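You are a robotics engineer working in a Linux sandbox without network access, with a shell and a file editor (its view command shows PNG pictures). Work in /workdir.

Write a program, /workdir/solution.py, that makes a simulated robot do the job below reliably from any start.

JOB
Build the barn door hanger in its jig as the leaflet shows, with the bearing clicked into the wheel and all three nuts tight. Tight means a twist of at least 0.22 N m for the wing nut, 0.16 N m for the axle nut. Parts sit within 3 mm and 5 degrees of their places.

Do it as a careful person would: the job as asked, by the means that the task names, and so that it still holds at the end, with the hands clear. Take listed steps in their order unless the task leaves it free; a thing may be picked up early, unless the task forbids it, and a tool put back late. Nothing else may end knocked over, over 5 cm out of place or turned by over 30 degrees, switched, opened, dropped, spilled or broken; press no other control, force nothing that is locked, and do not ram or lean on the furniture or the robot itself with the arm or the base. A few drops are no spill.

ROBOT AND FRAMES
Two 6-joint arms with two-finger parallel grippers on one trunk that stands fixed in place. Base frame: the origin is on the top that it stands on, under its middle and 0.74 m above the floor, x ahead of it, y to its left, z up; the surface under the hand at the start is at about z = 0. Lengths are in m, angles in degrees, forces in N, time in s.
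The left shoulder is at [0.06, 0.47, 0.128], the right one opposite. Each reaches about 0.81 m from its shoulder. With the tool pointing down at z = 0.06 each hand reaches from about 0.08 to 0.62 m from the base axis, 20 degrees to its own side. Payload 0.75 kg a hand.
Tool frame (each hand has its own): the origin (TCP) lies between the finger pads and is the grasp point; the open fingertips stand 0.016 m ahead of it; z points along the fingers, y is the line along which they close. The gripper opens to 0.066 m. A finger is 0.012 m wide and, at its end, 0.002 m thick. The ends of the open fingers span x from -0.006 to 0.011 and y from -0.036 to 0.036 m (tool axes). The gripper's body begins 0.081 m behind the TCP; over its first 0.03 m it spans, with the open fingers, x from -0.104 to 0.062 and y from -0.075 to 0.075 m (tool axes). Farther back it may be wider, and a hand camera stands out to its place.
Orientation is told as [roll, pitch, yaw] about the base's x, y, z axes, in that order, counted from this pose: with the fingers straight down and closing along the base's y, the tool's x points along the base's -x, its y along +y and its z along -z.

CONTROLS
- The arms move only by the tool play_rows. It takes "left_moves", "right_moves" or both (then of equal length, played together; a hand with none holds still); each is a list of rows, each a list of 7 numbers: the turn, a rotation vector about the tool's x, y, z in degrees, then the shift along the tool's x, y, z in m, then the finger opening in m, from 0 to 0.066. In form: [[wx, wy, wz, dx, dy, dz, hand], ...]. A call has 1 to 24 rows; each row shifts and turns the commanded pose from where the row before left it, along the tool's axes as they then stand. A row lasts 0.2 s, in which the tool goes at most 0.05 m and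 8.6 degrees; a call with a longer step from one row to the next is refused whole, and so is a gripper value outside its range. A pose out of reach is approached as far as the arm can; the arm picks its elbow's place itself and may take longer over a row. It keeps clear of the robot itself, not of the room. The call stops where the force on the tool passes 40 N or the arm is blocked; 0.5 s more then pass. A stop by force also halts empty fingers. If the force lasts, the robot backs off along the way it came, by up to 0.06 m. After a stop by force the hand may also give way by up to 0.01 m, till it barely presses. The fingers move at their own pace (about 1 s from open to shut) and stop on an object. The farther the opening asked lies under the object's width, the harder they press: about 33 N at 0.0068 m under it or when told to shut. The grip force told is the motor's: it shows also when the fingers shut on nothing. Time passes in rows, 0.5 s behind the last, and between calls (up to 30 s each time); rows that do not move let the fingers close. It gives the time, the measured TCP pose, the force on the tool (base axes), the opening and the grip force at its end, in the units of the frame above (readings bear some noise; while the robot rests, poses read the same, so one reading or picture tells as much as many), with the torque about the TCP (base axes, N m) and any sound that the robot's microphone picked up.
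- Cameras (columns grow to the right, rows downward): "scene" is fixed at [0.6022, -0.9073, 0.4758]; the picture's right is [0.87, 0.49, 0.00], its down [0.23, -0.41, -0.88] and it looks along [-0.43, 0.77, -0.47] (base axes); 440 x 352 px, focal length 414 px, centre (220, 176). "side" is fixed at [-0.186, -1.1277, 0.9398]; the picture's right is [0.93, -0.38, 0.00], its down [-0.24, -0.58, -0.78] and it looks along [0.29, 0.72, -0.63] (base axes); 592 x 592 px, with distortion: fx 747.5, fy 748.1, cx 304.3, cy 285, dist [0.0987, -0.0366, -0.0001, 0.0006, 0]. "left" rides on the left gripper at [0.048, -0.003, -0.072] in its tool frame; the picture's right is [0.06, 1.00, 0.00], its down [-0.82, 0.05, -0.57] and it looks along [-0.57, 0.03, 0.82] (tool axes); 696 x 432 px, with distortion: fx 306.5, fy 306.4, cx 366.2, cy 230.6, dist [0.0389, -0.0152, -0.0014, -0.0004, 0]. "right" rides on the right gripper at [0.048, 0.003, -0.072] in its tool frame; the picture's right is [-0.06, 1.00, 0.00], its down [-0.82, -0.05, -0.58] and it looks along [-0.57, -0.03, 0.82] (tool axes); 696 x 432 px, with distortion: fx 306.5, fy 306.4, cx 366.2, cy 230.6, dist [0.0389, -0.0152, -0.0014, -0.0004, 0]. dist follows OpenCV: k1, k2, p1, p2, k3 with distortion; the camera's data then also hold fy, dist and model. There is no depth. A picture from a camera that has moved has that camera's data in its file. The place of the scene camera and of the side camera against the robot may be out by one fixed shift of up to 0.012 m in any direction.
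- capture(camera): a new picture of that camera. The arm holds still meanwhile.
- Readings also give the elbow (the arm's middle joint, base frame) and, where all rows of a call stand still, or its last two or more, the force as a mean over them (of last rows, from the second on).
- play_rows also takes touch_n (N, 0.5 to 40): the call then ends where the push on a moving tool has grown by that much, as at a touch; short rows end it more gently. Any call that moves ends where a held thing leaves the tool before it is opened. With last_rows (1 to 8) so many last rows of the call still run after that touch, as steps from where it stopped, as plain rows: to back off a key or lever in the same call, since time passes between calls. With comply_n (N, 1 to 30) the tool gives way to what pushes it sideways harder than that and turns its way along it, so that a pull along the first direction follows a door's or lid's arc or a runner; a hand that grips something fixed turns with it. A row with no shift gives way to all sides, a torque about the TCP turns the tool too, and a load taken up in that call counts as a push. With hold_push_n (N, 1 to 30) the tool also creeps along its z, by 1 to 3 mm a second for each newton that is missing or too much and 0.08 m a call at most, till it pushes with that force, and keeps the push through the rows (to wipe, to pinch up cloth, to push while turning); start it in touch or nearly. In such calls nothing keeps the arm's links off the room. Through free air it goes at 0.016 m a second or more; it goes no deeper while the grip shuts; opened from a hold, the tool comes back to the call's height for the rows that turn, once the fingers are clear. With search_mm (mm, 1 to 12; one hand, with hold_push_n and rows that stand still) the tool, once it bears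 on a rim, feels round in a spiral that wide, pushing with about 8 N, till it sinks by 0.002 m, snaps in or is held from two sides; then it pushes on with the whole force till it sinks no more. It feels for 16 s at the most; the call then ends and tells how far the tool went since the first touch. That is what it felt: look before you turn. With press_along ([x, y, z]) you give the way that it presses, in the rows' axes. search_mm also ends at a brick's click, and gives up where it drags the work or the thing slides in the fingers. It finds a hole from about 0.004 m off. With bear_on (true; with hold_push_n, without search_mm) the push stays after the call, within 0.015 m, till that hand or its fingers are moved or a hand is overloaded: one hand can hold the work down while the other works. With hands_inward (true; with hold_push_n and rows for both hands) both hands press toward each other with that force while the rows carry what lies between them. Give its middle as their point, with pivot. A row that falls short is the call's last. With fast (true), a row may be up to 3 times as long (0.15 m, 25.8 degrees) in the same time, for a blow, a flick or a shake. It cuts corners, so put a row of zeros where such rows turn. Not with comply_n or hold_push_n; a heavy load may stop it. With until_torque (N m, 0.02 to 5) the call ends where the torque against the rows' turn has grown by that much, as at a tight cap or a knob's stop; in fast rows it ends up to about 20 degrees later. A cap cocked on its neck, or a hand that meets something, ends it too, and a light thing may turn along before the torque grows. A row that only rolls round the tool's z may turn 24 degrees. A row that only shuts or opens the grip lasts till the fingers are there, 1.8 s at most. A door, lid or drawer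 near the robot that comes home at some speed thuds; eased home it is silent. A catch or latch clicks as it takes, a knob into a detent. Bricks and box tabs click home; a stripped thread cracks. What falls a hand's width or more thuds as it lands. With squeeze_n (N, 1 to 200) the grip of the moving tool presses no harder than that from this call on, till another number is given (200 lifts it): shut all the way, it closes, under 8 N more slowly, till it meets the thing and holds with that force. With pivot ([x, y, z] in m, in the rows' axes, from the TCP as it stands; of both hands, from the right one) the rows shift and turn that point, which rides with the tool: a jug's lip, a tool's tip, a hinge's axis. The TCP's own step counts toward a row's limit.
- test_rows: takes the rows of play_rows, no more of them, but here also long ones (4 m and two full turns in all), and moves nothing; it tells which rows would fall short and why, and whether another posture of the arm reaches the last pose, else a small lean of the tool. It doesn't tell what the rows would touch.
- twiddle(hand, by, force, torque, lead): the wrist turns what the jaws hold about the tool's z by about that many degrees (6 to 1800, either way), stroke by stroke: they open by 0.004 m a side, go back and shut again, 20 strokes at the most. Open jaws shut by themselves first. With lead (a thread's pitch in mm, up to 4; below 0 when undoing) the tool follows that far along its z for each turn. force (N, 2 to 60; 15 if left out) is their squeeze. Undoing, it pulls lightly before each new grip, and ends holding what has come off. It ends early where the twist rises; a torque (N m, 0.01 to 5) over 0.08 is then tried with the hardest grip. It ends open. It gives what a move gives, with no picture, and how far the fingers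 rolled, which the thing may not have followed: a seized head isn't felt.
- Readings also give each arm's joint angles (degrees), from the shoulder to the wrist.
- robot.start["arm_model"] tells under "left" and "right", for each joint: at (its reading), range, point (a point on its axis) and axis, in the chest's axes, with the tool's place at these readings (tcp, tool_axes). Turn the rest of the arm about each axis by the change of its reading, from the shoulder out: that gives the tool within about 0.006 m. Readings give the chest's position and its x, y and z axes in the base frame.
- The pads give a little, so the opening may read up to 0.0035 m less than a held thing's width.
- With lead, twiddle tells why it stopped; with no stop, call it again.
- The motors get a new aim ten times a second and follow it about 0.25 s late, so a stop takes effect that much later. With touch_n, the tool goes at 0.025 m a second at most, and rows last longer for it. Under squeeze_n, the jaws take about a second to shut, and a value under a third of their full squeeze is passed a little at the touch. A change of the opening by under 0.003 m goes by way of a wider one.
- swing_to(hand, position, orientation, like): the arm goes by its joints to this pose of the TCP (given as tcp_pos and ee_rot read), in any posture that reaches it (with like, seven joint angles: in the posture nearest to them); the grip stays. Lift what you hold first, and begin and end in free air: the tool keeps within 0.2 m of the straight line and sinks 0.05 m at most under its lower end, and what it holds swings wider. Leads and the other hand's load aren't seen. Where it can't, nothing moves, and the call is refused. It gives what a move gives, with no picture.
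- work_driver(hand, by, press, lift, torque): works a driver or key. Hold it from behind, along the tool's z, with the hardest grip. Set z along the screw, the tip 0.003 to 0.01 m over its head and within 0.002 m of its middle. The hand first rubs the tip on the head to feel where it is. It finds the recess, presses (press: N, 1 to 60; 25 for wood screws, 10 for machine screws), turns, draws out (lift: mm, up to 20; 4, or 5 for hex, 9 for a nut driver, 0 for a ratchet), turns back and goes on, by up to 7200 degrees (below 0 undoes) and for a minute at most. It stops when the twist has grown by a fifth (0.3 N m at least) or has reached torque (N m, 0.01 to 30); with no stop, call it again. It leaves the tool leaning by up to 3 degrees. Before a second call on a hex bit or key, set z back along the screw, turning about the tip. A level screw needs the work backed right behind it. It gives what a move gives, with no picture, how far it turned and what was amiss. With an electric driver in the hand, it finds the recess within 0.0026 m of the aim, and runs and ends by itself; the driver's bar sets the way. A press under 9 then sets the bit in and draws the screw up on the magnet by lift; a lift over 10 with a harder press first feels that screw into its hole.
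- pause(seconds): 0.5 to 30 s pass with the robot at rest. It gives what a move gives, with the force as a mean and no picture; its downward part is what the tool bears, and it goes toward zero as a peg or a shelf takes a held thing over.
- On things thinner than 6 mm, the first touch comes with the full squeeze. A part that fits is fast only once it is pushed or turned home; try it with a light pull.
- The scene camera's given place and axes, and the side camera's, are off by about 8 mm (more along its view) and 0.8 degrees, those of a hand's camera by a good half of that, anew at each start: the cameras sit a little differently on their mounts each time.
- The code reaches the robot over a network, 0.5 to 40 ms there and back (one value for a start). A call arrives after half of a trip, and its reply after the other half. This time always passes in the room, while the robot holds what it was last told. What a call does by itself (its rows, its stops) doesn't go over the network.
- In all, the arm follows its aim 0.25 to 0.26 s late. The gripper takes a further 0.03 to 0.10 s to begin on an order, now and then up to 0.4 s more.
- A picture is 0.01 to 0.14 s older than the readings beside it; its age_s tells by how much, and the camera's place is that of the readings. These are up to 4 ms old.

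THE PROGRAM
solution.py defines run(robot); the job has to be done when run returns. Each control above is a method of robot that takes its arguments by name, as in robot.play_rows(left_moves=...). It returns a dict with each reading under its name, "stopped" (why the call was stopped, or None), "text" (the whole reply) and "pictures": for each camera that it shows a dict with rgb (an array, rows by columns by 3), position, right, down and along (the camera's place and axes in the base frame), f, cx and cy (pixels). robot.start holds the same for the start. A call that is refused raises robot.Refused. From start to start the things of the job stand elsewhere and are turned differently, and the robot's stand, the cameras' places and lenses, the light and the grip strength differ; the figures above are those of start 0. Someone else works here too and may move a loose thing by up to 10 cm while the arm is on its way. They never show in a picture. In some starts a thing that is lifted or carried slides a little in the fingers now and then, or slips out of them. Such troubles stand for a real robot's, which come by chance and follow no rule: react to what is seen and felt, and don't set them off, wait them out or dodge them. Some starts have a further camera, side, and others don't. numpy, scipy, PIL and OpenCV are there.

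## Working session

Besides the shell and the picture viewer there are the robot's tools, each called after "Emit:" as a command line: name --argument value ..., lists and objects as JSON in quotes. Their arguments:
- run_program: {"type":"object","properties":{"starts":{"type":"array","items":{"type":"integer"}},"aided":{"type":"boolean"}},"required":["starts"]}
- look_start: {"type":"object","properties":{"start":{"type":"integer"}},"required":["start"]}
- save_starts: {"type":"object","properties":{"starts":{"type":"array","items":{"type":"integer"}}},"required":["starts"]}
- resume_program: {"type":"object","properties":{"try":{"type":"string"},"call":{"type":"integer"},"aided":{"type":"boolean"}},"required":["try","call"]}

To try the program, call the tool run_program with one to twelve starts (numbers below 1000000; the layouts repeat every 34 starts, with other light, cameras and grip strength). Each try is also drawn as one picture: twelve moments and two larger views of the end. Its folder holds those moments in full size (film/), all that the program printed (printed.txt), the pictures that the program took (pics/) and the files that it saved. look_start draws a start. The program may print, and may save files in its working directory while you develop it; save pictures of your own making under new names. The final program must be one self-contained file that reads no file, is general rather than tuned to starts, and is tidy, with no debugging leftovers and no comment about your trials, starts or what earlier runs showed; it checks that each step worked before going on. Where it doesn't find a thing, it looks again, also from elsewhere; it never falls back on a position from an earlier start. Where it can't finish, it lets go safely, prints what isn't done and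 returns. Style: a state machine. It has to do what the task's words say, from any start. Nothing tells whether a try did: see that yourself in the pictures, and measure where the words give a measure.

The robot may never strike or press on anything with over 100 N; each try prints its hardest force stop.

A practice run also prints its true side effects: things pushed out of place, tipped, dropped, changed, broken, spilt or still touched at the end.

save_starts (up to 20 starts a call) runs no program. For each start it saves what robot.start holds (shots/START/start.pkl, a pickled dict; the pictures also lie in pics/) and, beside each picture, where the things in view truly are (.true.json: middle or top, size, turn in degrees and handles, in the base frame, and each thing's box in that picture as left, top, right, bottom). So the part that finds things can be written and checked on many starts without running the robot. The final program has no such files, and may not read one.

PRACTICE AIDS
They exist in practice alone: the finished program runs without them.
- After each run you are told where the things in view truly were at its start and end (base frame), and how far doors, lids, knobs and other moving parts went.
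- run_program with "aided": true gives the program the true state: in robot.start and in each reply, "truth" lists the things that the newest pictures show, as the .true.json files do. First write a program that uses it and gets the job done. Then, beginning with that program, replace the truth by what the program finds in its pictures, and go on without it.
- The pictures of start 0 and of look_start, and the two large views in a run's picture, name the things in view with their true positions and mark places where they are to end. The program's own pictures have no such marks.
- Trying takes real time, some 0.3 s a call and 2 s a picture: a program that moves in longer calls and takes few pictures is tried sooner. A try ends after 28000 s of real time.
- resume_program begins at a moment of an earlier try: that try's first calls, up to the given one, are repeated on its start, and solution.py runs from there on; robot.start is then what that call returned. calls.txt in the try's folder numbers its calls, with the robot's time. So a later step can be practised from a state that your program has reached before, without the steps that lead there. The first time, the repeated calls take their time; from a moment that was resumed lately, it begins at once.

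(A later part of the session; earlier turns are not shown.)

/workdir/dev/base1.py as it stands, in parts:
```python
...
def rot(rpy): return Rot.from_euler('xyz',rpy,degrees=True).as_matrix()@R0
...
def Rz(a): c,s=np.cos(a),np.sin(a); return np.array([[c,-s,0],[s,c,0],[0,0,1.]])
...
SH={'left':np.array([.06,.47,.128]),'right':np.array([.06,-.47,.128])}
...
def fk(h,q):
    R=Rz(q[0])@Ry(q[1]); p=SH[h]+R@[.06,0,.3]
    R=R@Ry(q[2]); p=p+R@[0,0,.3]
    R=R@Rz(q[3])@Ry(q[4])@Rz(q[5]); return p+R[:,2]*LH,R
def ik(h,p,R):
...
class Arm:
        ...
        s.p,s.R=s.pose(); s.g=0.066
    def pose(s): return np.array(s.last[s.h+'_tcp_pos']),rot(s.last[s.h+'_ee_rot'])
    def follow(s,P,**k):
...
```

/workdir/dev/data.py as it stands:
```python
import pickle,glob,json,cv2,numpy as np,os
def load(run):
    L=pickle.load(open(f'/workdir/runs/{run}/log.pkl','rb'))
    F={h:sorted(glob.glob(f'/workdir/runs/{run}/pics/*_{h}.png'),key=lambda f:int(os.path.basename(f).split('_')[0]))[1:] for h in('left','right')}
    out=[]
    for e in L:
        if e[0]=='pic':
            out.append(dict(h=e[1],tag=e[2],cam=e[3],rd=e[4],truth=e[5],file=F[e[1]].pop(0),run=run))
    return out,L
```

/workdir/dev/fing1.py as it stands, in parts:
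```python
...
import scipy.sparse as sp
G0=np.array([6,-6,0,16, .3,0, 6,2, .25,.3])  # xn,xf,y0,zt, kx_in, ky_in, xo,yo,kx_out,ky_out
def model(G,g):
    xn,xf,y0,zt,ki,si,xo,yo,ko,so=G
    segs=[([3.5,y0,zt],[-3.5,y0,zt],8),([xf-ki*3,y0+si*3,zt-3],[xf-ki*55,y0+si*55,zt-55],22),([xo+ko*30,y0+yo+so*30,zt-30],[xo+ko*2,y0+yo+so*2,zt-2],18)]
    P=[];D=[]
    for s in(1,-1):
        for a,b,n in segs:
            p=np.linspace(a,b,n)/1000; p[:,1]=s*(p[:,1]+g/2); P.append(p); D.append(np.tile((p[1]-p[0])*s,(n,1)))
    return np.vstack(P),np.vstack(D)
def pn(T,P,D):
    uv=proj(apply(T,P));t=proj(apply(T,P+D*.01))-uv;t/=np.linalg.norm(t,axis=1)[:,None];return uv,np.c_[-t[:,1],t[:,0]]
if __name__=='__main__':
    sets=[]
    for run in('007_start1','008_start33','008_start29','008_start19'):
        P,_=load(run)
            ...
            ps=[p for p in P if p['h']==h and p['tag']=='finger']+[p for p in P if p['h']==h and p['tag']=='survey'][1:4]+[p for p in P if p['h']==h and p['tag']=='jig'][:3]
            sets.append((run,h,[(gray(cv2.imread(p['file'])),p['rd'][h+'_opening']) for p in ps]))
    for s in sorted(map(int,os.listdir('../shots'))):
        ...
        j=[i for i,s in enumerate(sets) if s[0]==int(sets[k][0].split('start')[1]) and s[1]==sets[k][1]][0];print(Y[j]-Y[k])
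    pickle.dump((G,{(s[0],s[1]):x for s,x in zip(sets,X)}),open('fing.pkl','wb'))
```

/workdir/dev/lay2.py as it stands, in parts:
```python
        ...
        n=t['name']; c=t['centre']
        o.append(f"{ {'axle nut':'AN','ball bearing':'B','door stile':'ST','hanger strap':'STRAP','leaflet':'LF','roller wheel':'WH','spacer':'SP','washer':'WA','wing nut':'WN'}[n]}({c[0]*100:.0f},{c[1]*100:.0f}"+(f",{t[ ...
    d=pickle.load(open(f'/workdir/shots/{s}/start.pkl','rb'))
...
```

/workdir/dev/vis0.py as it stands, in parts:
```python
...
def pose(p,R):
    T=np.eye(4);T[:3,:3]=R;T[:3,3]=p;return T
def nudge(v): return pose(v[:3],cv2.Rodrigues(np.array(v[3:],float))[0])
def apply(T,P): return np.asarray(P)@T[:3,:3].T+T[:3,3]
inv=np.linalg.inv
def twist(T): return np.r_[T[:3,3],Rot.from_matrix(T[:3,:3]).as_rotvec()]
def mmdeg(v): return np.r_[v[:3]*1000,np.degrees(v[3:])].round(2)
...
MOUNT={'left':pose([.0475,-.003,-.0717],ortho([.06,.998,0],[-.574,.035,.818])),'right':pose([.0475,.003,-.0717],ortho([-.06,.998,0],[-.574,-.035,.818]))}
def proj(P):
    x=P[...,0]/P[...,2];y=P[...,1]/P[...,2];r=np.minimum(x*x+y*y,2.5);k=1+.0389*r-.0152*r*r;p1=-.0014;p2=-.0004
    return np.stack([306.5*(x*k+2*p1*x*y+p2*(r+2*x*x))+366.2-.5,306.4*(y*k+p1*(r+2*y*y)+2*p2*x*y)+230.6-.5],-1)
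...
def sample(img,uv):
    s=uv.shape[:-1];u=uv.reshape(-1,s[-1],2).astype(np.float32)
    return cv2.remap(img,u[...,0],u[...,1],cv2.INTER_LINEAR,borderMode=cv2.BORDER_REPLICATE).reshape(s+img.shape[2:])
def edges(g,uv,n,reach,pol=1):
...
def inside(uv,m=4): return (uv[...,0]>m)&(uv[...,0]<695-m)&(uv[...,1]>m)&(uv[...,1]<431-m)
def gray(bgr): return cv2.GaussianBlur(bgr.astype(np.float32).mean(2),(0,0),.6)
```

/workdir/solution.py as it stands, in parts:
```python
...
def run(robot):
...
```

```bash
cd /workdir/dev; sed -i 's/G0=np.array(\[6,-6,0,16, .3,0, 6,2, .25,.3\])/G0=np.array([6,-1.4,0,16, .36,.1, 8.5,1.8, .2,.44])/; s/(\[3.5,y0,zt\],\[-3.5,y0,zt\],8)/([7.3,y0,zt],[-0.2,y0,zt],8)/' fing1.py; python3 fing1.py | tail -18
cat > jig1.py <<'E'
from vis0 import *
from data import *
import fing1
G,MX=pickle.load(open('fing.pkl','rb'))
def fmask(T,g):
    m=np.zeros((432,696),np.uint8)
    for s in(1,-1):
        P=np.array([[-1.4-.363*68,6.8,-52],[-1.4,0,16],[8.6,0,16],[8.6,1.9,16],[8.6+.2*40,1.9+.44*40,-24]])/1000;P[:,1]=s*(P[:,1]+g/2)
        uv=proj(apply(inv(T),P));k=uv[-1]-[0,22]
        cv2.fillPoly(m,[np.int32(np.vstack([uv[:4],(uv[3]+uv[4])/2,k,k+[s*400,-30],[348+s*700,900]]))],1)
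    return cv2.dilate(m,np.ones((11,11)))
# pocket hx,hy,z ; frame hx,hy ; board hx,hy,z ; bolt1 x, bolt2 x, z, r ; axle x,z,r
J0=np.array([129.5,20.5,17, 149.5,40.5, 160,50,12, -109,-29,52,3, 109,65,4.])
def rect(hx,hy,z):
    c=np.array([[hx,hy,z],[hx,-hy,z],[-hx,-hy,z],[-hx,hy,z]]);P=[];D=[]
    for i,n in enumerate((12,40,12,40)):
        a,b=c[i],c[(i+1)%4];t=(np.arange(n)+.8)/(n+.6);P.append(a+t[:,None]*(b-a));D.append(np.tile((b-a)/np.linalg.norm(b-a),(n,1)))
    return np.vstack(P)/1000,np.vstack(D)/100
def jmodel(J):
    L=[rect(*J[:3]),rect(J[3],J[4],J[2]),rect(*J[5:8])]
    return np.vstack([l[0] for l in L]),np.vstack([l[1] for l in L]),np.repeat([-1,1,1],104)
from fing1 import pn
def nominal(p):
    h=p['h'];return pose(p['rd'][h+'_tcp_pos'],rot(p['rd'][h+'_ee_rot']))
if __name__=='__main__':
    V=[]
    for run in('007_start1','008_start29','008_start19','008_start33'):
        P,_=load(run)
        t=[t for p in P for t in p['truth'] if t['name']=='hanger strap'][0];Tj=pose([*t['centre'][:2],0],Rz(np.radians(t['yaw'])))
        for p in P:
            if p['tag']=='finger' or (run[-2:]=='33' and p['h']=='right'): continue
            h=p['h'];p['M']=MOUNT[h]@nudge(MX[run,h]);p['Tj']=Tj;T=inv(nominal(p)@p['M'])@Tj
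            p['mask']=fmask(p['M'],p['rd'][h+'_opening']).astype(np.float32);g=p['g']=gray(cv2.imread(p['file']))
            Q,D,pol=jmodel(J0);uv,n=pn(T,Q,D);vis=(apply(T,Q)[:,2]>.03)&inside(uv)&(sample(p['mask'],uv)==0)
            if vis.mean()<.25: continue
            lg=np.log(cv2.GaussianBlur(g,(0,0),2)+20);best=(-1e9,)
            for a in np.radians(np.arange(-8,8.1,.5)):
                Ts=[nudge([0,0,0,a,b,0])@T for b in np.radians(np.arange(-8,8.1,.5))]
                uv=np.array([proj(apply(t_,Q)) for t_ in Ts]);v=inside(uv)&(sample(p['mask'],uv)==0)
                sc=((sample(lg,uv+5*n)-sample(lg,uv-5*n))*pol*v).sum(1)
                if sc.max()>best[0]:best=(sc.max(),Ts[sc.argmax()])
            p['T']=best[1];V.append(p)
    J=J0.copy();N=len(V);free=[0,1,2,3,4,5,6]
    for reach in(14,10,7,5,4,3,3,2):
        for p in V:
            Q,D,pol=jmodel(J);uv,n=pn(p['T'],Q,D);off,st=edges(p['g'],uv,n,reach,pol)
            p['obs']=(uv+off[:,None]*n,n,(st>2.5)&inside(uv)&(sample(p['mask'],uv)==0)&(apply(p['T'],Q)[:,2]>.03),np.minimum(st/15,1))
        for it in range(3):
            H=np.zeros((8+6*N,)*2);b=np.zeros(8+6*N)
            Qs=[jmodel(J+np.r_[e,np.zeros(7)])[0] for e in np.eye(8)*1e-4];Q=jmodel(J)[0]
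            for k,p in enumerate(V):
                q,n,okk,w0=p['obs'];f=lambda Q,x:((proj(apply(nudge(x)@p['T'],Q))-q)*n).sum(1)[okk]
                z=np.zeros(6);r=f(Q,z);Jm=np.array([(f(Q_,z)-r)/1e-4 for Q_ in Qs]+[(f(Q,e)-r)/1e-6 for e in np.eye(6)*1e-6]).T
                w=w0[okk]/(1+(r/(reach/5))**2)/.4**2;ix=np.r_[0:8,8+6*k:14+6*k];Hk=Jm.T@(Jm*w[:,None]);H[np.ix_(ix,ix)]+=Hk;b[ix]+=Jm.T@(w*r);p['res']=np.median(abs(r)) if len(r) else 9;p['H']=Hk[8:,8:];p['n']=len(r)
            s=.001 if reach>8 else 3
            pw=1/np.r_[[.001,s,s,s,s,s,s,.001],np.tile([.01]*3+[.03]*3,N)]**2
            d=-np.linalg.solve(H+np.diag(pw),b);J[:8]+=d[:8]
            for k,p in enumerate(V):p['T']=nudge(d[8+6*k:14+6*k])@p['T']
        print(J[:8],np.median([p['res'] for p in V]))
    print(np.sort([p['res'] for p in V])[-25:],N)
    ims=[]
    for p in V[3::17][:9]:
        im=cv2.imread(p['file'])
        for u in proj(apply(p['T'],jmodel(J)[0]))[p['obs'][2]]: cv2.circle(im,tuple(np.int32(u.round())),1,(0,0,255),-1)
        for u in proj(apply(p['T'],np.array([[J[8],0,J[10]],[J[9],0,J[10]],[J[12],0,J[13]]])/1000)): cv2.circle(im,tuple(np.int32(u.round())),1,(255,0,0),-1)
        im[p['mask']>0,1]+=30;ims.append(im)
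    while len(ims)<9: ims.append(ims[0]*0)
    cv2.imwrite('m.png',cv2.resize(np.vstack([np.hstack(ims[i:i+3]) for i in(0,3)]),None,fx=.9,fy=.9))
    for p in V: del p['g'],p['mask']
    pickle.dump((J,V),open('jig.pkl','wb'))
E
time python3 jig1.py
```

```text
[ 6.    -1.347 -0.047 15.696  0.364  0.101  8.578  1.817  0.2    0.441] 0.06657745767483608
[[ -0.96   0.49  -6.43  -0.24   0.34  -0.18]
 [ -1.64   1.09 -11.6    0.16   0.07   0.1 ]
 [ -3.55  -4.39   4.38   0.29  -0.33   0.12]
 [  7.79   3.57  -3.29   0.08  -0.14  -0.01]
 [  1.36   0.39  -1.76  -0.22   0.1   -0.15]
 [ -4.46  -1.46   2.08   0.32   0.38  -0.04]
 [  1.64  -0.03  -0.16  -0.02   0.     0.15]
 [ -1.6    1.55   0.96   0.03  -0.19  -0.08]]
[ 0.168 -0.035  0.092 -0.029 -0.02  -0.004] [3.078 2.778 5.6   0.282 0.316 0.236] [11.34  7.52 17.32  0.89  0.82  0.79]
[-0.15 -0.07  0.14 -0.02  0.08 -0.01]
[ 0.18 -0.08  0.12 -0.04 -0.09  0.02]
[-0.25 -0.04 -0.19 -0.05  0.13 -0.02]
[ 0.29  0.02 -0.1  -0.02 -0.15 -0.02]
[-0.2  -0.05 -0.04 -0.06  0.1  -0.03]
[ 0.33 -0.12  0.01 -0.08 -0.18  0.01]
[-0.15  0.02 -0.18 -0.03  0.08 -0.01]
[ 0.11  0.01 -0.05 -0.01 -0.05  0.02]
[129.492  20.522  17.028 149.517  40.556 159.988  49.952  11.972] 0.6169721309734323
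[129.488  20.555  17.037 149.527  40.539 159.982  49.949  11.963] 0.3854155600352046
[129.488  20.61   16.967 150.649  39.853 159.797  49.785  11.963] 0.16101120695943028
[129.488  20.631  16.755 150.587  39.834 159.687  49.798  11.963] 0.1239658208502769
[129.488  20.646  16.684 150.426  39.858 159.729  49.828  11.963] 0.11667051221274852
[129.488  20.654  16.65  150.387  39.877 159.818  49.847  11.963] 0.10471327634262634
[129.488  20.649  16.677 150.426  39.869 159.977  49.843  11.963] 0.10433793617478003
[129.488  20.648  16.669 150.516  39.866 160.183  49.838  11.963] 0.09177880642063962
[0.109 0.109 0.111 0.111 0.112 0.112 0.115 0.116 0.116 0.116 0.119 0.12  0.123 0.124 0.125 0.128 0.13  0.13  0.133 0.137 0.139 0.145 0.147 0.147 0.15 ] 132
real	0m13.277s
user	0m13.125s
sys	0m0.305s
```

View /workdir/dev/m.png

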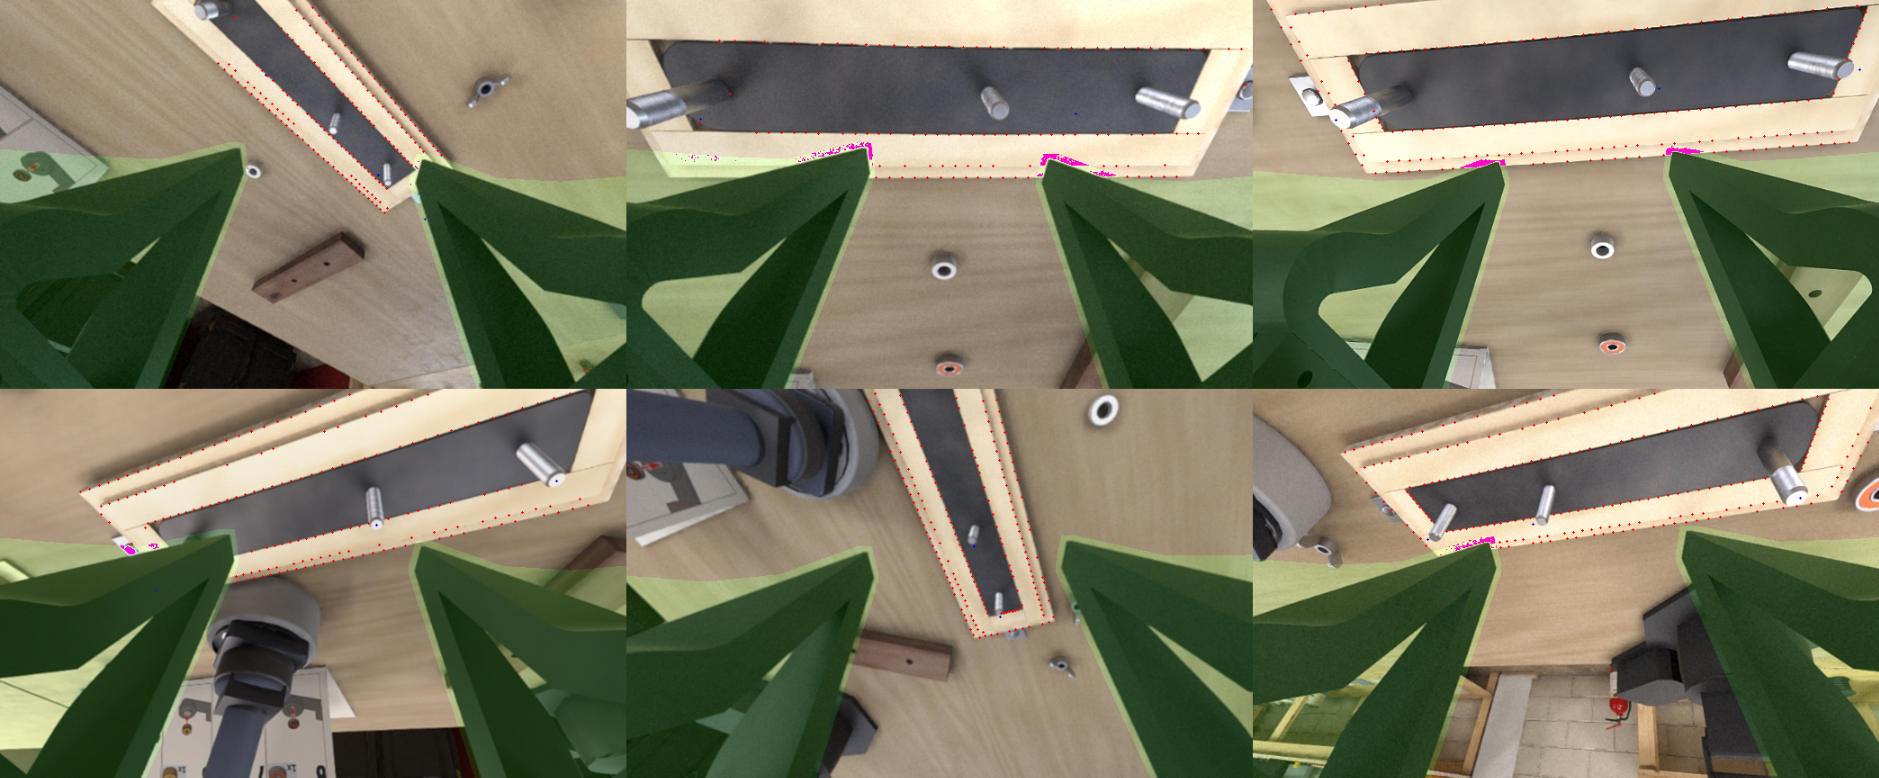

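```bash
cd /workdir/dev; python3 - <<'E'
from vis0 import *
from data import *
from jig1 import *
out=[]
for run in('007_start1','008_start29','008_start19'):
    P,_=load(run)
    t=[t for p in P for t in p['truth'] if t['name']=='hanger strap'][0];Tj=pose([*t['centre'][:2],0],Rz(np.radians(t['yaw'])))
    for p in P:
        h=p['h'];M=MOUNT[h]@nudge(MX[run,h]);T=inv(nominal(p)@M)@Tj
        m=fmask(M,p['rd'][h+'_opening']).astype(np.float32);Q=jmodel(J0)[0];uv=proj(apply(T,Q))
        if (inside(uv)&(sample(m,uv)==0)).mean()>.88:
            x,y=np.meshgrid(np.arange(-220,220,.75),np.arange(80,-80,-.75));W=np.stack([x,y,x*0+17],-1)/1000
            im=sample(cv2.imread(p['file']),proj(apply(T,W)))
            for q in Q: cv2.circle(im,(int((q[0]*1000+220)/.75),int((80-q[1]*1000)/.75)),1,(0,0,255),-1)
            cv2.putText(im,run+h+p['tag']+' z%.2f'%p['rd'][h+'_tcp_pos'][2],(3,12),0,.45,(0,255,255))
            out.append(im)
print(len(out));out=out[::max(1,len(out)//9)][:9]
cv2.imwrite('m.png',np.vstack([np.hstack(out[i:i+3]) for i in(0,3,6)]))
E
```

```text
13
```

View /workdir/dev/m.png

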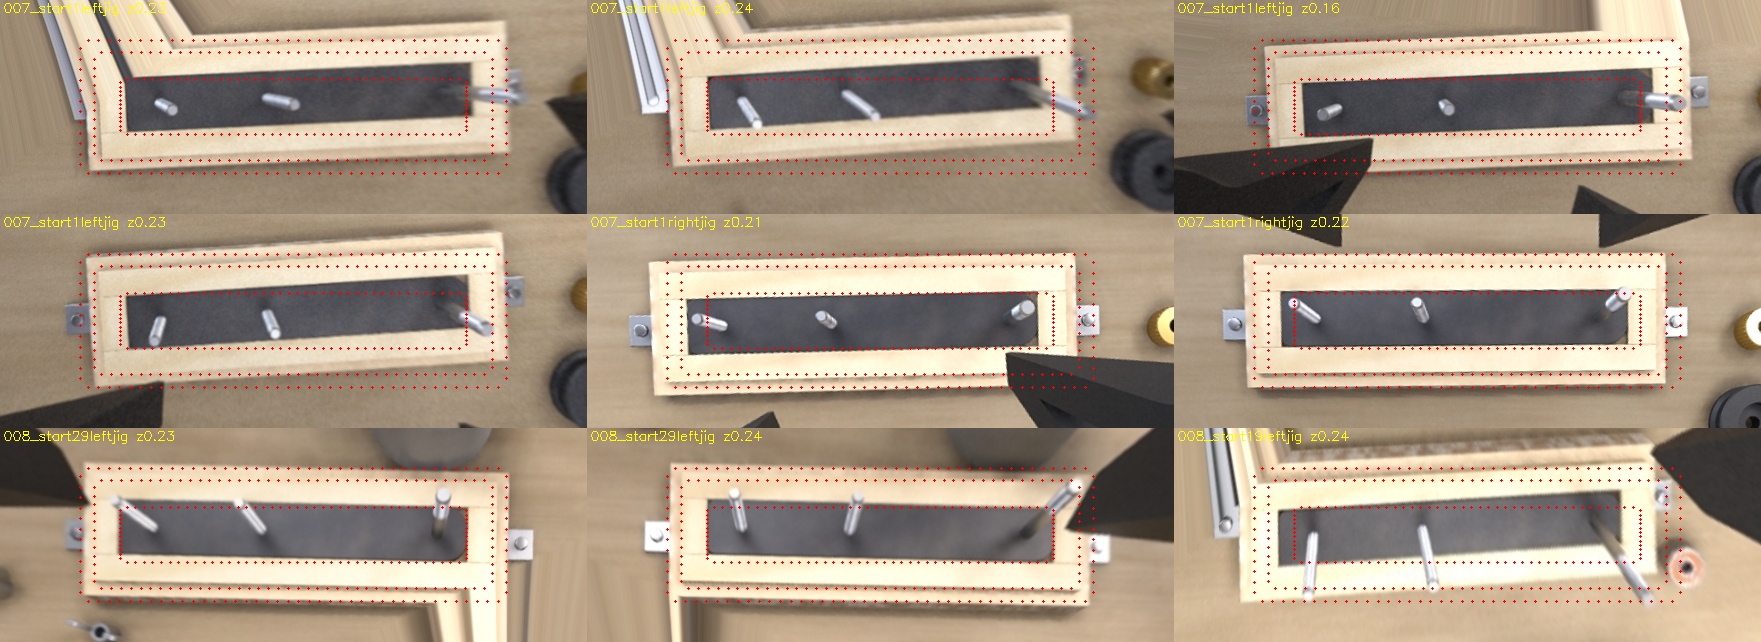

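```bash
cd /workdir/dev; python3 - <<'E'
s=open('jig1.py').read()
a=s.index("            lg=np.log(cv2.Gauss");b=s.index("            p['T']=best[1]")
s=s[:a]+'''            best=(-1e9,);med=np.median(g[:170])
            x,y=np.meshgrid(np.arange(-210,211,2.),np.arange(-100,101,2.));W=np.stack([x,y,x*0+17],-1)/1000
            tx,ty=abs(x[25:-25,25:-25]),abs(y[25:-25,25:-25]);pk=((tx<129.5)&(ty<20.5)).astype(np.float32)
            for a in np.radians(np.arange(-6,6.1,1)):
                Ta=T@pose([0,0,0],Rz(a));C=apply(Ta,W);uv=proj(C);v=inside(uv)&(sample(p['mask'],uv)==0)&(C[...,2]>.02)
                l=np.clip(np.log(sample(g,uv)/med+1e-3),-.6,.3)
                sc=cv2.matchTemplate(((-l-.2)*v).astype(np.float32),pk,cv2.TM_CCORR)+cv2.matchTemplate(((l-.1)*v).astype(np.float32),1-pk,cv2.TM_CCORR)
                i,j=np.unravel_index(sc.argmax(),sc.shape)
                if sc.max()>best[0]:best=(sc.max(),Ta@pose([(j-25)*.002,(i-25)*.002,0],np.eye(3)))
'''+s[b:]
s=s.replace("im[p['mask']>0,1]+=30;","").replace("(14,10,7,5,4,3,3,2)","(14,12,10,9,7,5,4,3,3,2,2)").replace("np.minimum(st/15,1))","np.minimum(st/15,1)*(np.repeat([1,.02,.3],104) if reach>8 else 1))")
open('jig1.py','w').write(s)
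E
python3 jig1.py | tail -4
cat > kin1.py <<'E'
from vis0 import *
import pickle
from jig1 import nominal
J,V=pickle.load(open('jig.pkl','rb'))
for p in V:
    p['true']=p['Tj']@inv(p['T'])@inv(p['M']);p['nom']=nominal(p);p['q']=ik(p['h'],p['nom'][:3,3],p['nom'][:3,:3])
if __name__=='__main__':
  for p in V:
    if p['run']!='007_start1':continue
    H=Rz(p['q'][0]).T;sd=np.sqrt(np.diag(inv(p['H']+np.eye(6))))
    print(p['h'][0],p['tag'][:3],np.degrees(p['q']).round(1),'dp',(H@(p['true']-p['nom'])[:3,3]*1000).round(1),'dw',(H@Rot.from_matrix(p['true'][:3,:3]@p['nom'][:3,:3].T).as_rotvec(degrees=True)).round(2),'sd',mmdeg(sd)[:3].max(),mmdeg(sd)[3:].max())
E
python3 kin1.py | sed 's/  */ /g'
```

```text
[129.497  20.638  16.667 150.385  39.852 159.706  49.816  11.994] 0.10652614212098044
[129.497  20.65   16.647 150.521  39.873 159.854  49.838  11.994] 0.09325317128881769
[129.497  20.646  16.667 150.562  39.863 160.078  49.832  11.994] 0.09311490601385927
[0.116 0.117 0.118 0.119 0.119 0.12  0.121 0.121 0.124 0.125 0.125 0.128 0.133 0.133 0.133 0.133 0.134 0.135 0.136 0.138 0.141 0.147 0.153 0.156 0.351] 132
l sur [-29. -10.4 85.7 14.6 107. 84.8] dp [-32.2 12.6 -24.8] dw [-5.32 -2.63 -1.55] sd 16.71 2.24
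l sur [-90.5 -10.2 85. 15.9 107.5 83.7] dp [-2. -8.3 -4.6] dw [-0.69 2.31 -3.02] sd 3.53 0.62
l jig [ -73.3 12. 80.4 3. 67. -148.9] dp [-2.7 1.3 -1.1] dw [-0.19 1.27 -2.6 ] sd 1.64 0.3
l jig [ -79.6 38.4 32.8 9.9 103.3 -119.7] dp [-4.1 1.4 -2.2] dw [-1.11 1.26 -3.32] sd 1.59 0.29
l jig [ -69.1 36.1 51.9 -2.5 87.7 -109.4] dp [-4.4 2.4 -0.2] dw [-1.27 0.45 -2.97] sd 0.95 0.21
l jig [-78.7 5.4 84.1 8.5 73.1 -41.1] dp [-3.7 -0. -2.5] dw [-0.52 1.21 -2.66] sd 1.44 0.23
l jig [-65.7 21.6 73.1 -8.5 73.8 -29.9] dp [-4.3 2.5 0.3] dw [-0.96 0.01 -2.69] sd 0.85 0.18
l jig [-73.7 29.5 67.2 6.3 74.2 4. ] dp [-4.1 1.6 -1.8] dw [-1.11 1.08 -2.52] sd 0.61 0.13
l jig [-71.7 35.5 38.8 4.3 102. 59. ] dp [-3.5 1.3 -0.6] dw [-1.51 1.14 -3.34] sd 1.45 0.26
l jig [-68.6 37.8 53.7 -4.5 84. 62.5] dp [-2.7 2.9 0.1] dw [-1.92 0.75 -2.93] sd 0.7 0.17
l jig [-63.4 2.7 89.6 -5.4 65.1 85.2] dp [-1.4 2. -0.3] dw [-0.73 0.72 -2.66] sd 1.27 0.22
l jig [-47.2 14.8 70.8 -22.9 84.2 100.5] dp [-0.4 2.3 2.3] dw [-1.43 -0.4 -3.02] sd 1.52 0.22
l jig [-73.3 22.4 73.7 6.1 69.2 114.4] dp [-3.2 3.3 -1.6] dw [-1.28 1.48 -2.5 ] sd 0.6 0.16
l jig [-59.9 33.2 42.2 -10.6 97.6 120. ] dp [-1.1 2.8 0.1] dw [-1.38 0.49 -3.48] sd 0.9 0.13
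l bac [-68.2 45.8 41. -0. 92.6 -68.3] dp [-2.9 2.1 -0.3] dw [-1.34 0.63 -3. ] sd 0.39 0.11
l bac [-68.3 47.9 40.5 0. 92.8 -68.4] dp [-3.2 3. -0.6] dw [-1.56 0.6 -2.93] sd 0.35 0.11
l bac [-68.7 46.1 41.7 0.1 92.5 -68.9] dp [-2.4 2. -0.5] dw [-1.51 0.84 -2.86] sd 0.4 0.12
l bac [-68.2 46.1 41.6 0.1 92.7 -68.3] dp [-3. 3.2 0. ] dw [-2. 0.84 -2.9 ] sd 0.41 0.12
l bac [-68.7 48. 40.3 0.1 92.9 -68.9] dp [-2.6 2.4 -0.2] dw [-1.64 0.75 -2.96] sd 0.39 0.13
l bac [-68.7 47.8 40.3 0.1 93. -68.8] dp [-2.6 2.3 -0.6] dw [-1.53 0.8 -2.9 ] sd 0.38 0.11
l bac [-68.6 47.8 41.7 0.1 92.5 -68.7] dp [-2.9 2.2 -0.2] dw [-1.58 0.59 -2.86] sd 0.43 0.12
l bac [-68.7 47.8 40.8 0.3 92.8 -68.8] dp [-3.2 2.4 -0.4] dw [-1.59 0.62 -2.85] sd 0.41 0.12
l bac [-68.6 47.2 41.4 0.2 92.4 -68.1] dp [-2.2 2. -0.3] dw [-1.49 0.93 -2.85] sd 0.39 0.12
r sur [ 29.7 -10.9 85.7 -14.9 107.2 -84.2] dp [-3.1 -2.1 4.3] dw [ 0.73 1.17 -0.94] sd 8.98 1.25
r sur [ 90.5 -10.3 85.7 -16.2 107.1 -84. ] dp [-8.6 -0.8 -4.3] dw [ 0.55 0.98 -0.86] sd 1.31 0.2
r jig [ 83.9 2.2 94.7 -24.9 72.7 -104.1] dp [-6.8 -3.2 -2.9] dw [ 0.36 1.03 -1.5 ] sd 0.97 0.2
r jig [ 61.5 50.5 31.6 7.1 117.9 -111.7] dp [-3.2 -5.2 1.9] dw [ 0.95 1.79 -0.37] sd 0.47 0.08
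r jig [ 76.4 21.1 78.2 -15.2 82.4 -66.1] dp [-2.6 -4.2 -0.4] dw [ 0.96 1.53 -1.38] sd 766.04 0.2
r jig [ 75.5 17. 83.2 -13.9 78.2 -46.4] dp [-5. -4.7 -0.6] dw [ 1.09 1.49 -1.37] sd 0.94 0.19
r jig [ 70.7 15.7 73.7 -7.8 90.5 -44. ] dp [-4.7 -4.9 -0. ] dw [ 1.28 1.35 -1.02] sd 1.37 0.23
r jig [ 63.9 44.2 37.5 2.3 114.6 -42.6] dp [-2. -6.2 0.8] dw [ 1.76 1.77 -0.62] sd 0.97 0.21
r jig [ 55.4 -17.3 108.4 9.3 68.7 -36.4] dp [-3.9 -3. -0.6] dw [ 1.16 1.43 -0.31] sd 1.6 0.26
r jig [ 51.3 -13.1 104.8 13.1 72.3 -37.6] dp [-4. -3.8 -0.2] dw [ 1.3 1.29 -0.38] sd 1.54 0.25
r jig [ 83. 17.1 90.7 -26.2 73.3 -6.5] dp [-6.1 -5.3 -0.8] dw [ 0.75 1. -1.65] sd 0.77 0.17
r jig [ 51.4 32.8 45.7 16.3 113.4 -13.6] dp [ 0.8 -7.7 -1.2] dw [ 1.93 2.21 -0.15] sd 1.6 0.26
r jig [70.7 14.7 73. -2.1 89.9 70.1] dp [-3. -4.6 1. ] dw [ 1.25 1.47 -0.67] sd 0.83 0.13
r jig [ 80.4 32. 43.8 -13.7 109. 126.6] dp [-3.9 -4.6 0.8] dw [ 1.06 1.31 -0.82] sd 1.69 0.24
r bac [64.2 25.3 79.1 -0.8 76.4 64.7] dp [-3.4 -4.1 -0.1] dw [ 0.63 1.23 -1.01] sd 0.31 0.09
r bac [64. 25.2 79.4 -0.6 76. 63.9] dp [-3.3 -4.2 0.1] dw [ 0.64 1.19 -1. ] sd 0.3 0.1
r bac [64.3 23.9 80.4 -0.6 75.9 64.7] dp [-3.2 -3.4 -0.2] dw [ 0.55 1.2 -1.01] sd 0.32 0.1
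r bac [64.5 25.3 79.5 -0.7 75.9 64.8] dp [-3.2 -4.2 -0.2] dw [ 0.7 1.23 -1. ] sd 0.29 0.09
r bac [63.8 23.5 80.8 -0.6 75.7 63.8] dp [-3.4 -4.1 0. ] dw [ 0.61 1.26 -1.08] sd 0.32 0.1
r bac [63.9 23.6 79.7 -0.6 76. 63.9] dp [-3.6 -4. 0.1] dw [ 0.7 1.26 -1.01] sd 0.35 0.1
r bac [63.9 24.4 81. -0.6 75.4 64. ] dp [-3.5 -4.1 -0. ] dw [ 0.68 1.23 -1.03] sd 0.29 0.1
r bac [64. 24.4 80.3 -0.6 76.3 63.7] dp [-3.3 -3.6 0. ] dw [ 0.67 1.2 -1.05] sd 0.31 0.09
r bac [64. 24.4 80.1 -0.5 76. 64.7] dp [-3.3 -3.9 -0.2] dw [ 0.65 1.18 -1. ] sd 0.3 0.1
```

```bash
cd /workdir/dev; cat > kin2.py <<'E'
from kin1 import *
import sys
def fkt(h,q,x):
    q=q+x[:6]
    a=.3*np.sin(q[1])+.06*np.cos(q[1]);b=.3*np.sin(q[1]+q[2]);c=.2*np.sin(q[1]+q[2]+q[4])
    q=q+[0,x[6]*(1.4*a+b+.35*c)/.6,x[7]*(b+.35*c)/.3,x[8]*np.sin(q[3]),x[9]*c/.2,0]
    p,R=fk(h,q)
    B=pose(SH[h],np.eye(3));return B@nudge(x[16:22])@inv(B)@pose(p,R)@nudge(x[22:28])
runs=sorted({p['run'] for p in V});keys=sorted({(p['run'],p['h']) for p in V})
def fit(sig,ssig,label):
    NP=28
    def res(z,detail=False):
        sh=z[:6]*ssig;jp=z[6:6+3*len(runs)].reshape(-1,3)*[.0003,.0003,.002];X=z[6+3*len(runs):].reshape(-1,NP)*sig;r=[];D=[]
        for p in V:
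            x=X[keys.index((p['run'],p['h']))];j=jp[runs.index(p['run'])]
            E=fkt(p['h'],p['q'],x)@nudge(sh);Tj=p['Tj']@nudge([j[0],j[1],0,0,0,j[2]]);M=p['M']@nudge(x[10:16])
            e=twist(inv(E@M)@Tj@inv(p['T']));r.append(p['L']@e)
            if detail:D.append(mmdeg(twist(inv(E)@Tj@inv(p['T'])@inv(M))))
        return (np.array(r),np.array(D),sh,X) if detail else np.r_[np.ravel(r),z]
    z=np.zeros(6+3*len(runs)+NP*len(keys))
    r0=res(z);Jm=np.array([(res(e)-r0)/1e-4 for e in np.eye(len(z))*1e-4]).T;w=np.ones(len(r0))
    for it in range(12):
        r=res(z)
        if it>1:w[:6*len(V)]=np.repeat(1/(1+(r[:6*len(V)].reshape(-1,6)**2).mean(1)/4),6)
        z-=np.linalg.solve(Jm.T@(Jm*w[:,None]),Jm.T@(w*r))
    r,D,sh,X=res(z,True);g=np.array([p['sd']<.001 for p in V])
    print(label,'chi',np.median((r**2).mean(1)**.5).round(2),'med|res|',np.median(abs(D[g]),0),'p90',np.percentile(abs(D[g]),90,axis=0),'shared',mmdeg(sh))
    return X
for p in V:
    C=inv(p['H']+np.eye(6))*.5;p['sd']=np.sqrt(np.diag(C)[:3].max());C+=np.diag([.0002**2]*3+[.0005**2]*3);p['L']=np.linalg.cholesky(inv(C)).T
e=1e-9;d=np.radians(1);m=[.0002]*3+[.1*d]*3;S=np.array([.001]*3+[.2*d]*3)
X=fit(np.r_[[2*d]*6,[e]*4,m,[e]*12],S,'offs')
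X=fit(np.r_[[2*d]*6,[1*d]*4,m,[e]*12],S,'offs+flex');print(np.degrees(X[:,:10]).round(2))
X=fit(np.r_[[2*d]*6,[1*d]*4,m,[.003]*3+[.5*d]*3,[e]*6],S,'+base');print(np.c_[np.degrees(X[:,:10]).round(2),[mmdeg(x[16:22]) for x in X]])
X=fit(np.r_[[2*d]*6,[1*d]*4,m,[.003]*3+[.5*d]*3,[.003]*3+[.5*d]*3],S,'+tool');print(np.array([mmdeg(x[22:28]) for x in X]))
E
time python3 kin2.py
```

```text
offs chi 1.74 med|res| [0.31  0.38  0.23  0.08  0.125 0.04 ] p90 [1.22  1.555 1.13  0.325 0.375 0.205] shared [ 0.17 -0.23  0.1  -0.06 -0.06  0.05]
offs+flex chi 1.78 med|res| [0.295 0.33  0.22  0.085 0.12  0.045] p90 [1.175 1.555 1.1   0.345 0.375 0.215] shared [ 0.12 -0.19  0.56 -0.06 -0.05  0.05]
[[ 0.78 -0.13  0.89 -1.73  0.82  3.67  0.08 -0.76 -0.15  0.33]
 [-0.77  0.3  -0.8   0.84  1.69  0.03 -0.04  0.33  0.05  0.09]
 [-0.96 -0.42 -0.98  0.21 -2.37  1.45  0.74  0.61 -0.98  1.59]
 [-0.34 -0.13 -0.3   0.22  0.52  0.36 -0.18  0.23 -0.18  0.08]
 [ 0.15  0.05 -0.13  0.17 -0.11 -1.01  0.03  0.41 -0.04 -0.13]
 [-0.56 -0.99  0.54  2.17 -0.65  1.05  0.29 -0.27  0.07  0.2 ]
 [-2.87  0.59  1.18  6.26 -1.93 -0.88 -0.1  -1.48 -0.7   0.53]]
+base chi 1.49 med|res| [0.295 0.315 0.225 0.08  0.11  0.04 ] p90 [1.285 1.37  0.915 0.32  0.355 0.2  ] shared [ 0.28 -0.13 -0.47 -0.02 -0.09  0.05]
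[[ 0.53  0.64  0.76 -1.94  0.68  3.36 -0.18 -0.79  0.    0.17  3.05  2.05  1.37 -0.06 -0.33  0.03]
 [-0.39  0.44 -0.68  0.94  1.71  0.3  -0.16  0.14  0.24  0.09  3.7  -1.66 -0.83 -0.06 -0.09 -0.02]
 [-0.75 -0.93  0.05  0.03 -2.54  1.41  0.55 -0.5  -0.55  1.64 -1.53  0.73  2.15  1.21 -0.17 -0.05]
 [ 0.01 -1.74  0.37 -0.06  0.73  0.57  0.55 -0.35  0.07  0.04  1.85  0.67 -2.42 -0.67  0.78  0.  ]
 [ 0.04  0.18 -0.2   0.02 -0.05 -1.16 -0.1   0.34  0.1  -0.23  0.68  0.26 -1.04  0.13 -0.26  0.  ]
 [-0.6  -0.86  0.35  1.91 -0.56  0.95  0.14 -0.41  0.2   0.14 -1.83 -1.06 -0.2  -0.22  0.46 -0.04]
 [-1.92 -0.03  0.15  5.83 -1.76 -0.61  0.03 -0.6  -0.13  0.19 -6.52 -3.03 -2.17  0.58 -0.31 -0.12]]
+tool chi 1.51 med|res| [0.3   0.3   0.225 0.075 0.11  0.04 ] p90 [1.045 1.235 0.975 0.31  0.385 0.185] shared [-0.02 -0.08 -0.06 -0.01 -0.03  0.05]
[[ 0.17 -0.07 -2.58  0.1  -0.14  0.2 ]
 [ 0.45  0.1  -0.89 -0.17 -0.18  0.02]
 [-1.54 -0.72  5.73 -0.03  0.43  0.08]
 [ 0.36 -0.14  0.39 -0.12 -0.03  0.03]
 [-0.05  0.03  0.31  0.13 -0.04 -0.07]
 [ 0.02  0.22  0.89 -0.09 -0.01  0.06]
 [ 0.46 -0.12 -4.38  0.13 -0.18 -0.03]]
real	0m15.108s
user	0m16.394s
sys	0m0.066s
```

```bash
cd /workdir/dev; cat > ctl1.py <<'E'
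from vis0 import *
from data import *
def jac(h,q):
    p,R=fk(h,q);J=[]
    for e in np.eye(6)*1e-6:
        p2,R2=fk(h,q+e);J.append(np.r_[p2-p,Rot.from_matrix(R2@R.T).as_rotvec()]/1e-6)
    return np.array(J).T
for run in('007_start1','008_start29','008_start19','008_start33'):
  P,L=load(run)
  for h in('left','right'):
    E=[];TQ=[];Q=[];DJ=[];QC=[]
    for e in L:
        if e[0]=='move' and e[1]==h:
            r=e[4];qc=ik(h,e[2],e[3]);q=ik(h,np.array(r[h+'_tcp_pos']),rot(r[h+'_ee_rot']))
            qj=np.delete(r[h+'_joint angles'],2)*([1]*6 if h=='right' else [-1,1,1,-1,1,-1])
            DJ.append(np.degrees(q)-qj);E.append(np.degrees(qc-q));Q.append(np.degrees(q));QC.append(qc);TQ.append(-jac(h,q).T@np.r_[r[h+'_contact_force'],r[h+'_wrist_torque']])
    E,TQ,Q,DJ=map(np.array,(E,TQ,Q,DJ));dq=np.diff(Q,axis=0)
    F=[np.polyfit(TQ[:,i],E[:,i],1) for i in range(6)]
    print(run,h,'ik-joint',DJ.mean(0).round(2),DJ.std(0).round(2))
    print('  deg/Nm',np.array([f[0] for f in F]),'off',np.array([f[1] for f in F]).round(2),'sd',np.array([np.std(E[:,i]-np.polyval(F[i],TQ[:,i])) for i in range(6)]).round(2))
    print('  lag+',np.array([np.median(E[1:][dq[:,i]>1,i]) for i in range(6)]).round(2),'lag-',np.array([np.median(E[1:][dq[:,i]<-1,i]) for i in range(6)]).round(2),'sd',np.array([np.std(E[1:][dq[:,i]>1,i]) for i in range(6)]).round(2))
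E
python3 ctl1.py | sed 's/  */ /g'
```

```text
007_start1 left ik-joint [-0.01 -0.12 0.16 0.02 -0.06 -0.05] [0.04 0.06 0.11 0.07 0.08 0.04]
 deg/Nm [ 0.248 -0.131 0.156 0.814 -0.055 2.41 ] off [-0.04 -0.21 -0.24 0. 0.03 0.08] sd [0.49 0.87 0.62 0.55 0.42 0.42]
 lag+ [ 0.19 0.47 0.51 -0.13 -0.03 0.47] lag- [-0.08 -0.66 -0.5 -0.5 -0.19 -0.13] sd [0.53 0.41 0.62 0.63 0.45 0.34]
007_start1 right ik-joint [-0. -0.11 0.13 -0. -0.05 0.04] [0.04 0.04 0.07 0.06 0.06 0.05]
 deg/Nm [0.169 0.009 0.122 1.343 0. 1.868] off [ 0.01 -0.05 -0.25 0.38 0.14 -0.08] sd [0.46 0.69 0.52 0.5 0.34 0.41]
 lag+ [-0.07 0.54 0.38 0.81 0.38 0.16] lag- [-0.22 -0.95 -0.87 0.15 0.1 -0.5 ] sd [0.52 0.5 0.42 0.12 0.41 0.16]
008_start29 left ik-joint [ 0. -0.11 0.13 -0.02 -0.06 -0.03] [0.03 0.04 0.06 0.06 0.05 0.05]
 deg/Nm [ 0.086 -0.179 0.205 0.491 -0.073 1.248] off [ 0.27 0.02 -0.42 -0.51 0.19 0.36] sd [0.54 0.52 0.29 0.67 0.22 0.41]
 lag+ [ 0.53 0.34 0.18 -0.69 0.43 0.64] lag- [ 0.28 -0.69 -1.26 -1.24 -0.06 0.14] sd [0.72 0.31 0.2 0.72 0.18 0.43]
008_start29 right ik-joint [ 0. -0.1 0.13 0.01 -0.06 0.05] [0.04 0.05 0.05 0.05 0.06 0.06]
 deg/Nm [ 0.231 -0.14 0.203 0.438 -0.066 -0.59 ] off [-0.09 0.26 -0.43 0.11 0.26 -0. ] sd [0.75 0.65 0.49 0.86 0.36 0.57]
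 lag+ [0.02 0.73 0.36 0.82 0.35 0.04] lag- [-0.6 -0.46 -0.96 0.27 -0.06 -0.24] sd [0.78 0.34 0.48 0.15 0.32 0.34]
008_start19 left ik-joint [ 0.01 -0.09 0.12 -0.03 -0.04 -0.04] [0.03 0.05 0.06 0.05 0.06 0.06]
 deg/Nm [0.009 0.219 0.138 1.468 0.034 1.641] off [ 0.38 -0.4 -0.21 -0.95 -0.03 0.42] sd [0.27 0.79 0.53 0.64 0.28 0.28]
 lag+ [ 0.34 -0.48 0.22 -1.21 0.28 0.76] lag- [ 0.28 -1.4 -0.68 -1.64 -0.31 -0.05] sd [0.35 0.66 0.27 0.78 0.31 0.21]
008_start19 right ik-joint [ 0. -0.08 0.1 -0.01 -0.04 0.05] [0.04 0.05 0.04 0.05 0.05 0.04]
 deg/Nm [ 0.499 0.12 0.199 -0.282 -0.038 2.834] off [-0.23 -0.07 -0.09 0.44 -0.07 -0.43] sd [0.34 0.42 0.22 0.45 0.21 0.29]
 lag+ [0.08 0.32 0.41 0.88 0.2 0.02] lag- [-0.58 -0.47 -0.61 0.27 -0.06 -0.97] sd [0.32 0.15 0.1 0.33 0.26 0.19]
008_start33 left ik-joint [-0. -0.12 0.14 -0. -0.05 -0.05] [0.04 0.06 0.09 0.06 0.07 0.05]
 deg/Nm [ 0.05 -0.109 0.156 0.096 -0.044 2.36 ] off [ 0.03 -0.3 -0. -0.2 -0.08 0.15] sd [0.5 0.93 0.81 0.65 0.53 0.49]
 lag+ [ 0.07 0.29 0.5 -0.37 -0.18 0.67] lag- [-0.06 -0.86 -0.58 -0.81 -0.47 -0.23] sd [0.62 0.43 0.92 0.79 0.57 0.33]
008_start33 right ik-joint [ 0.01 -0.11 0.12 0. -0.04 0.04] [0.04 0.04 0.06 0.04 0.06 0.04]
 deg/Nm [-0.043 -0.02 0.133 0.535 -0.012 2.704] off [ 0. -0.21 -0.02 0.17 0. -0.16] sd [0.36 0.61 0.53 0.52 0.31 0.31]
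 lag+ [0.03 0.29 0.4 0.6 0.33 0.09] lag- [ 0.05 -1.01 -0.57 0.07 -0.16 -0.63] sd [0.48 0.47 0.23 0.16 0.42 0.22]
```

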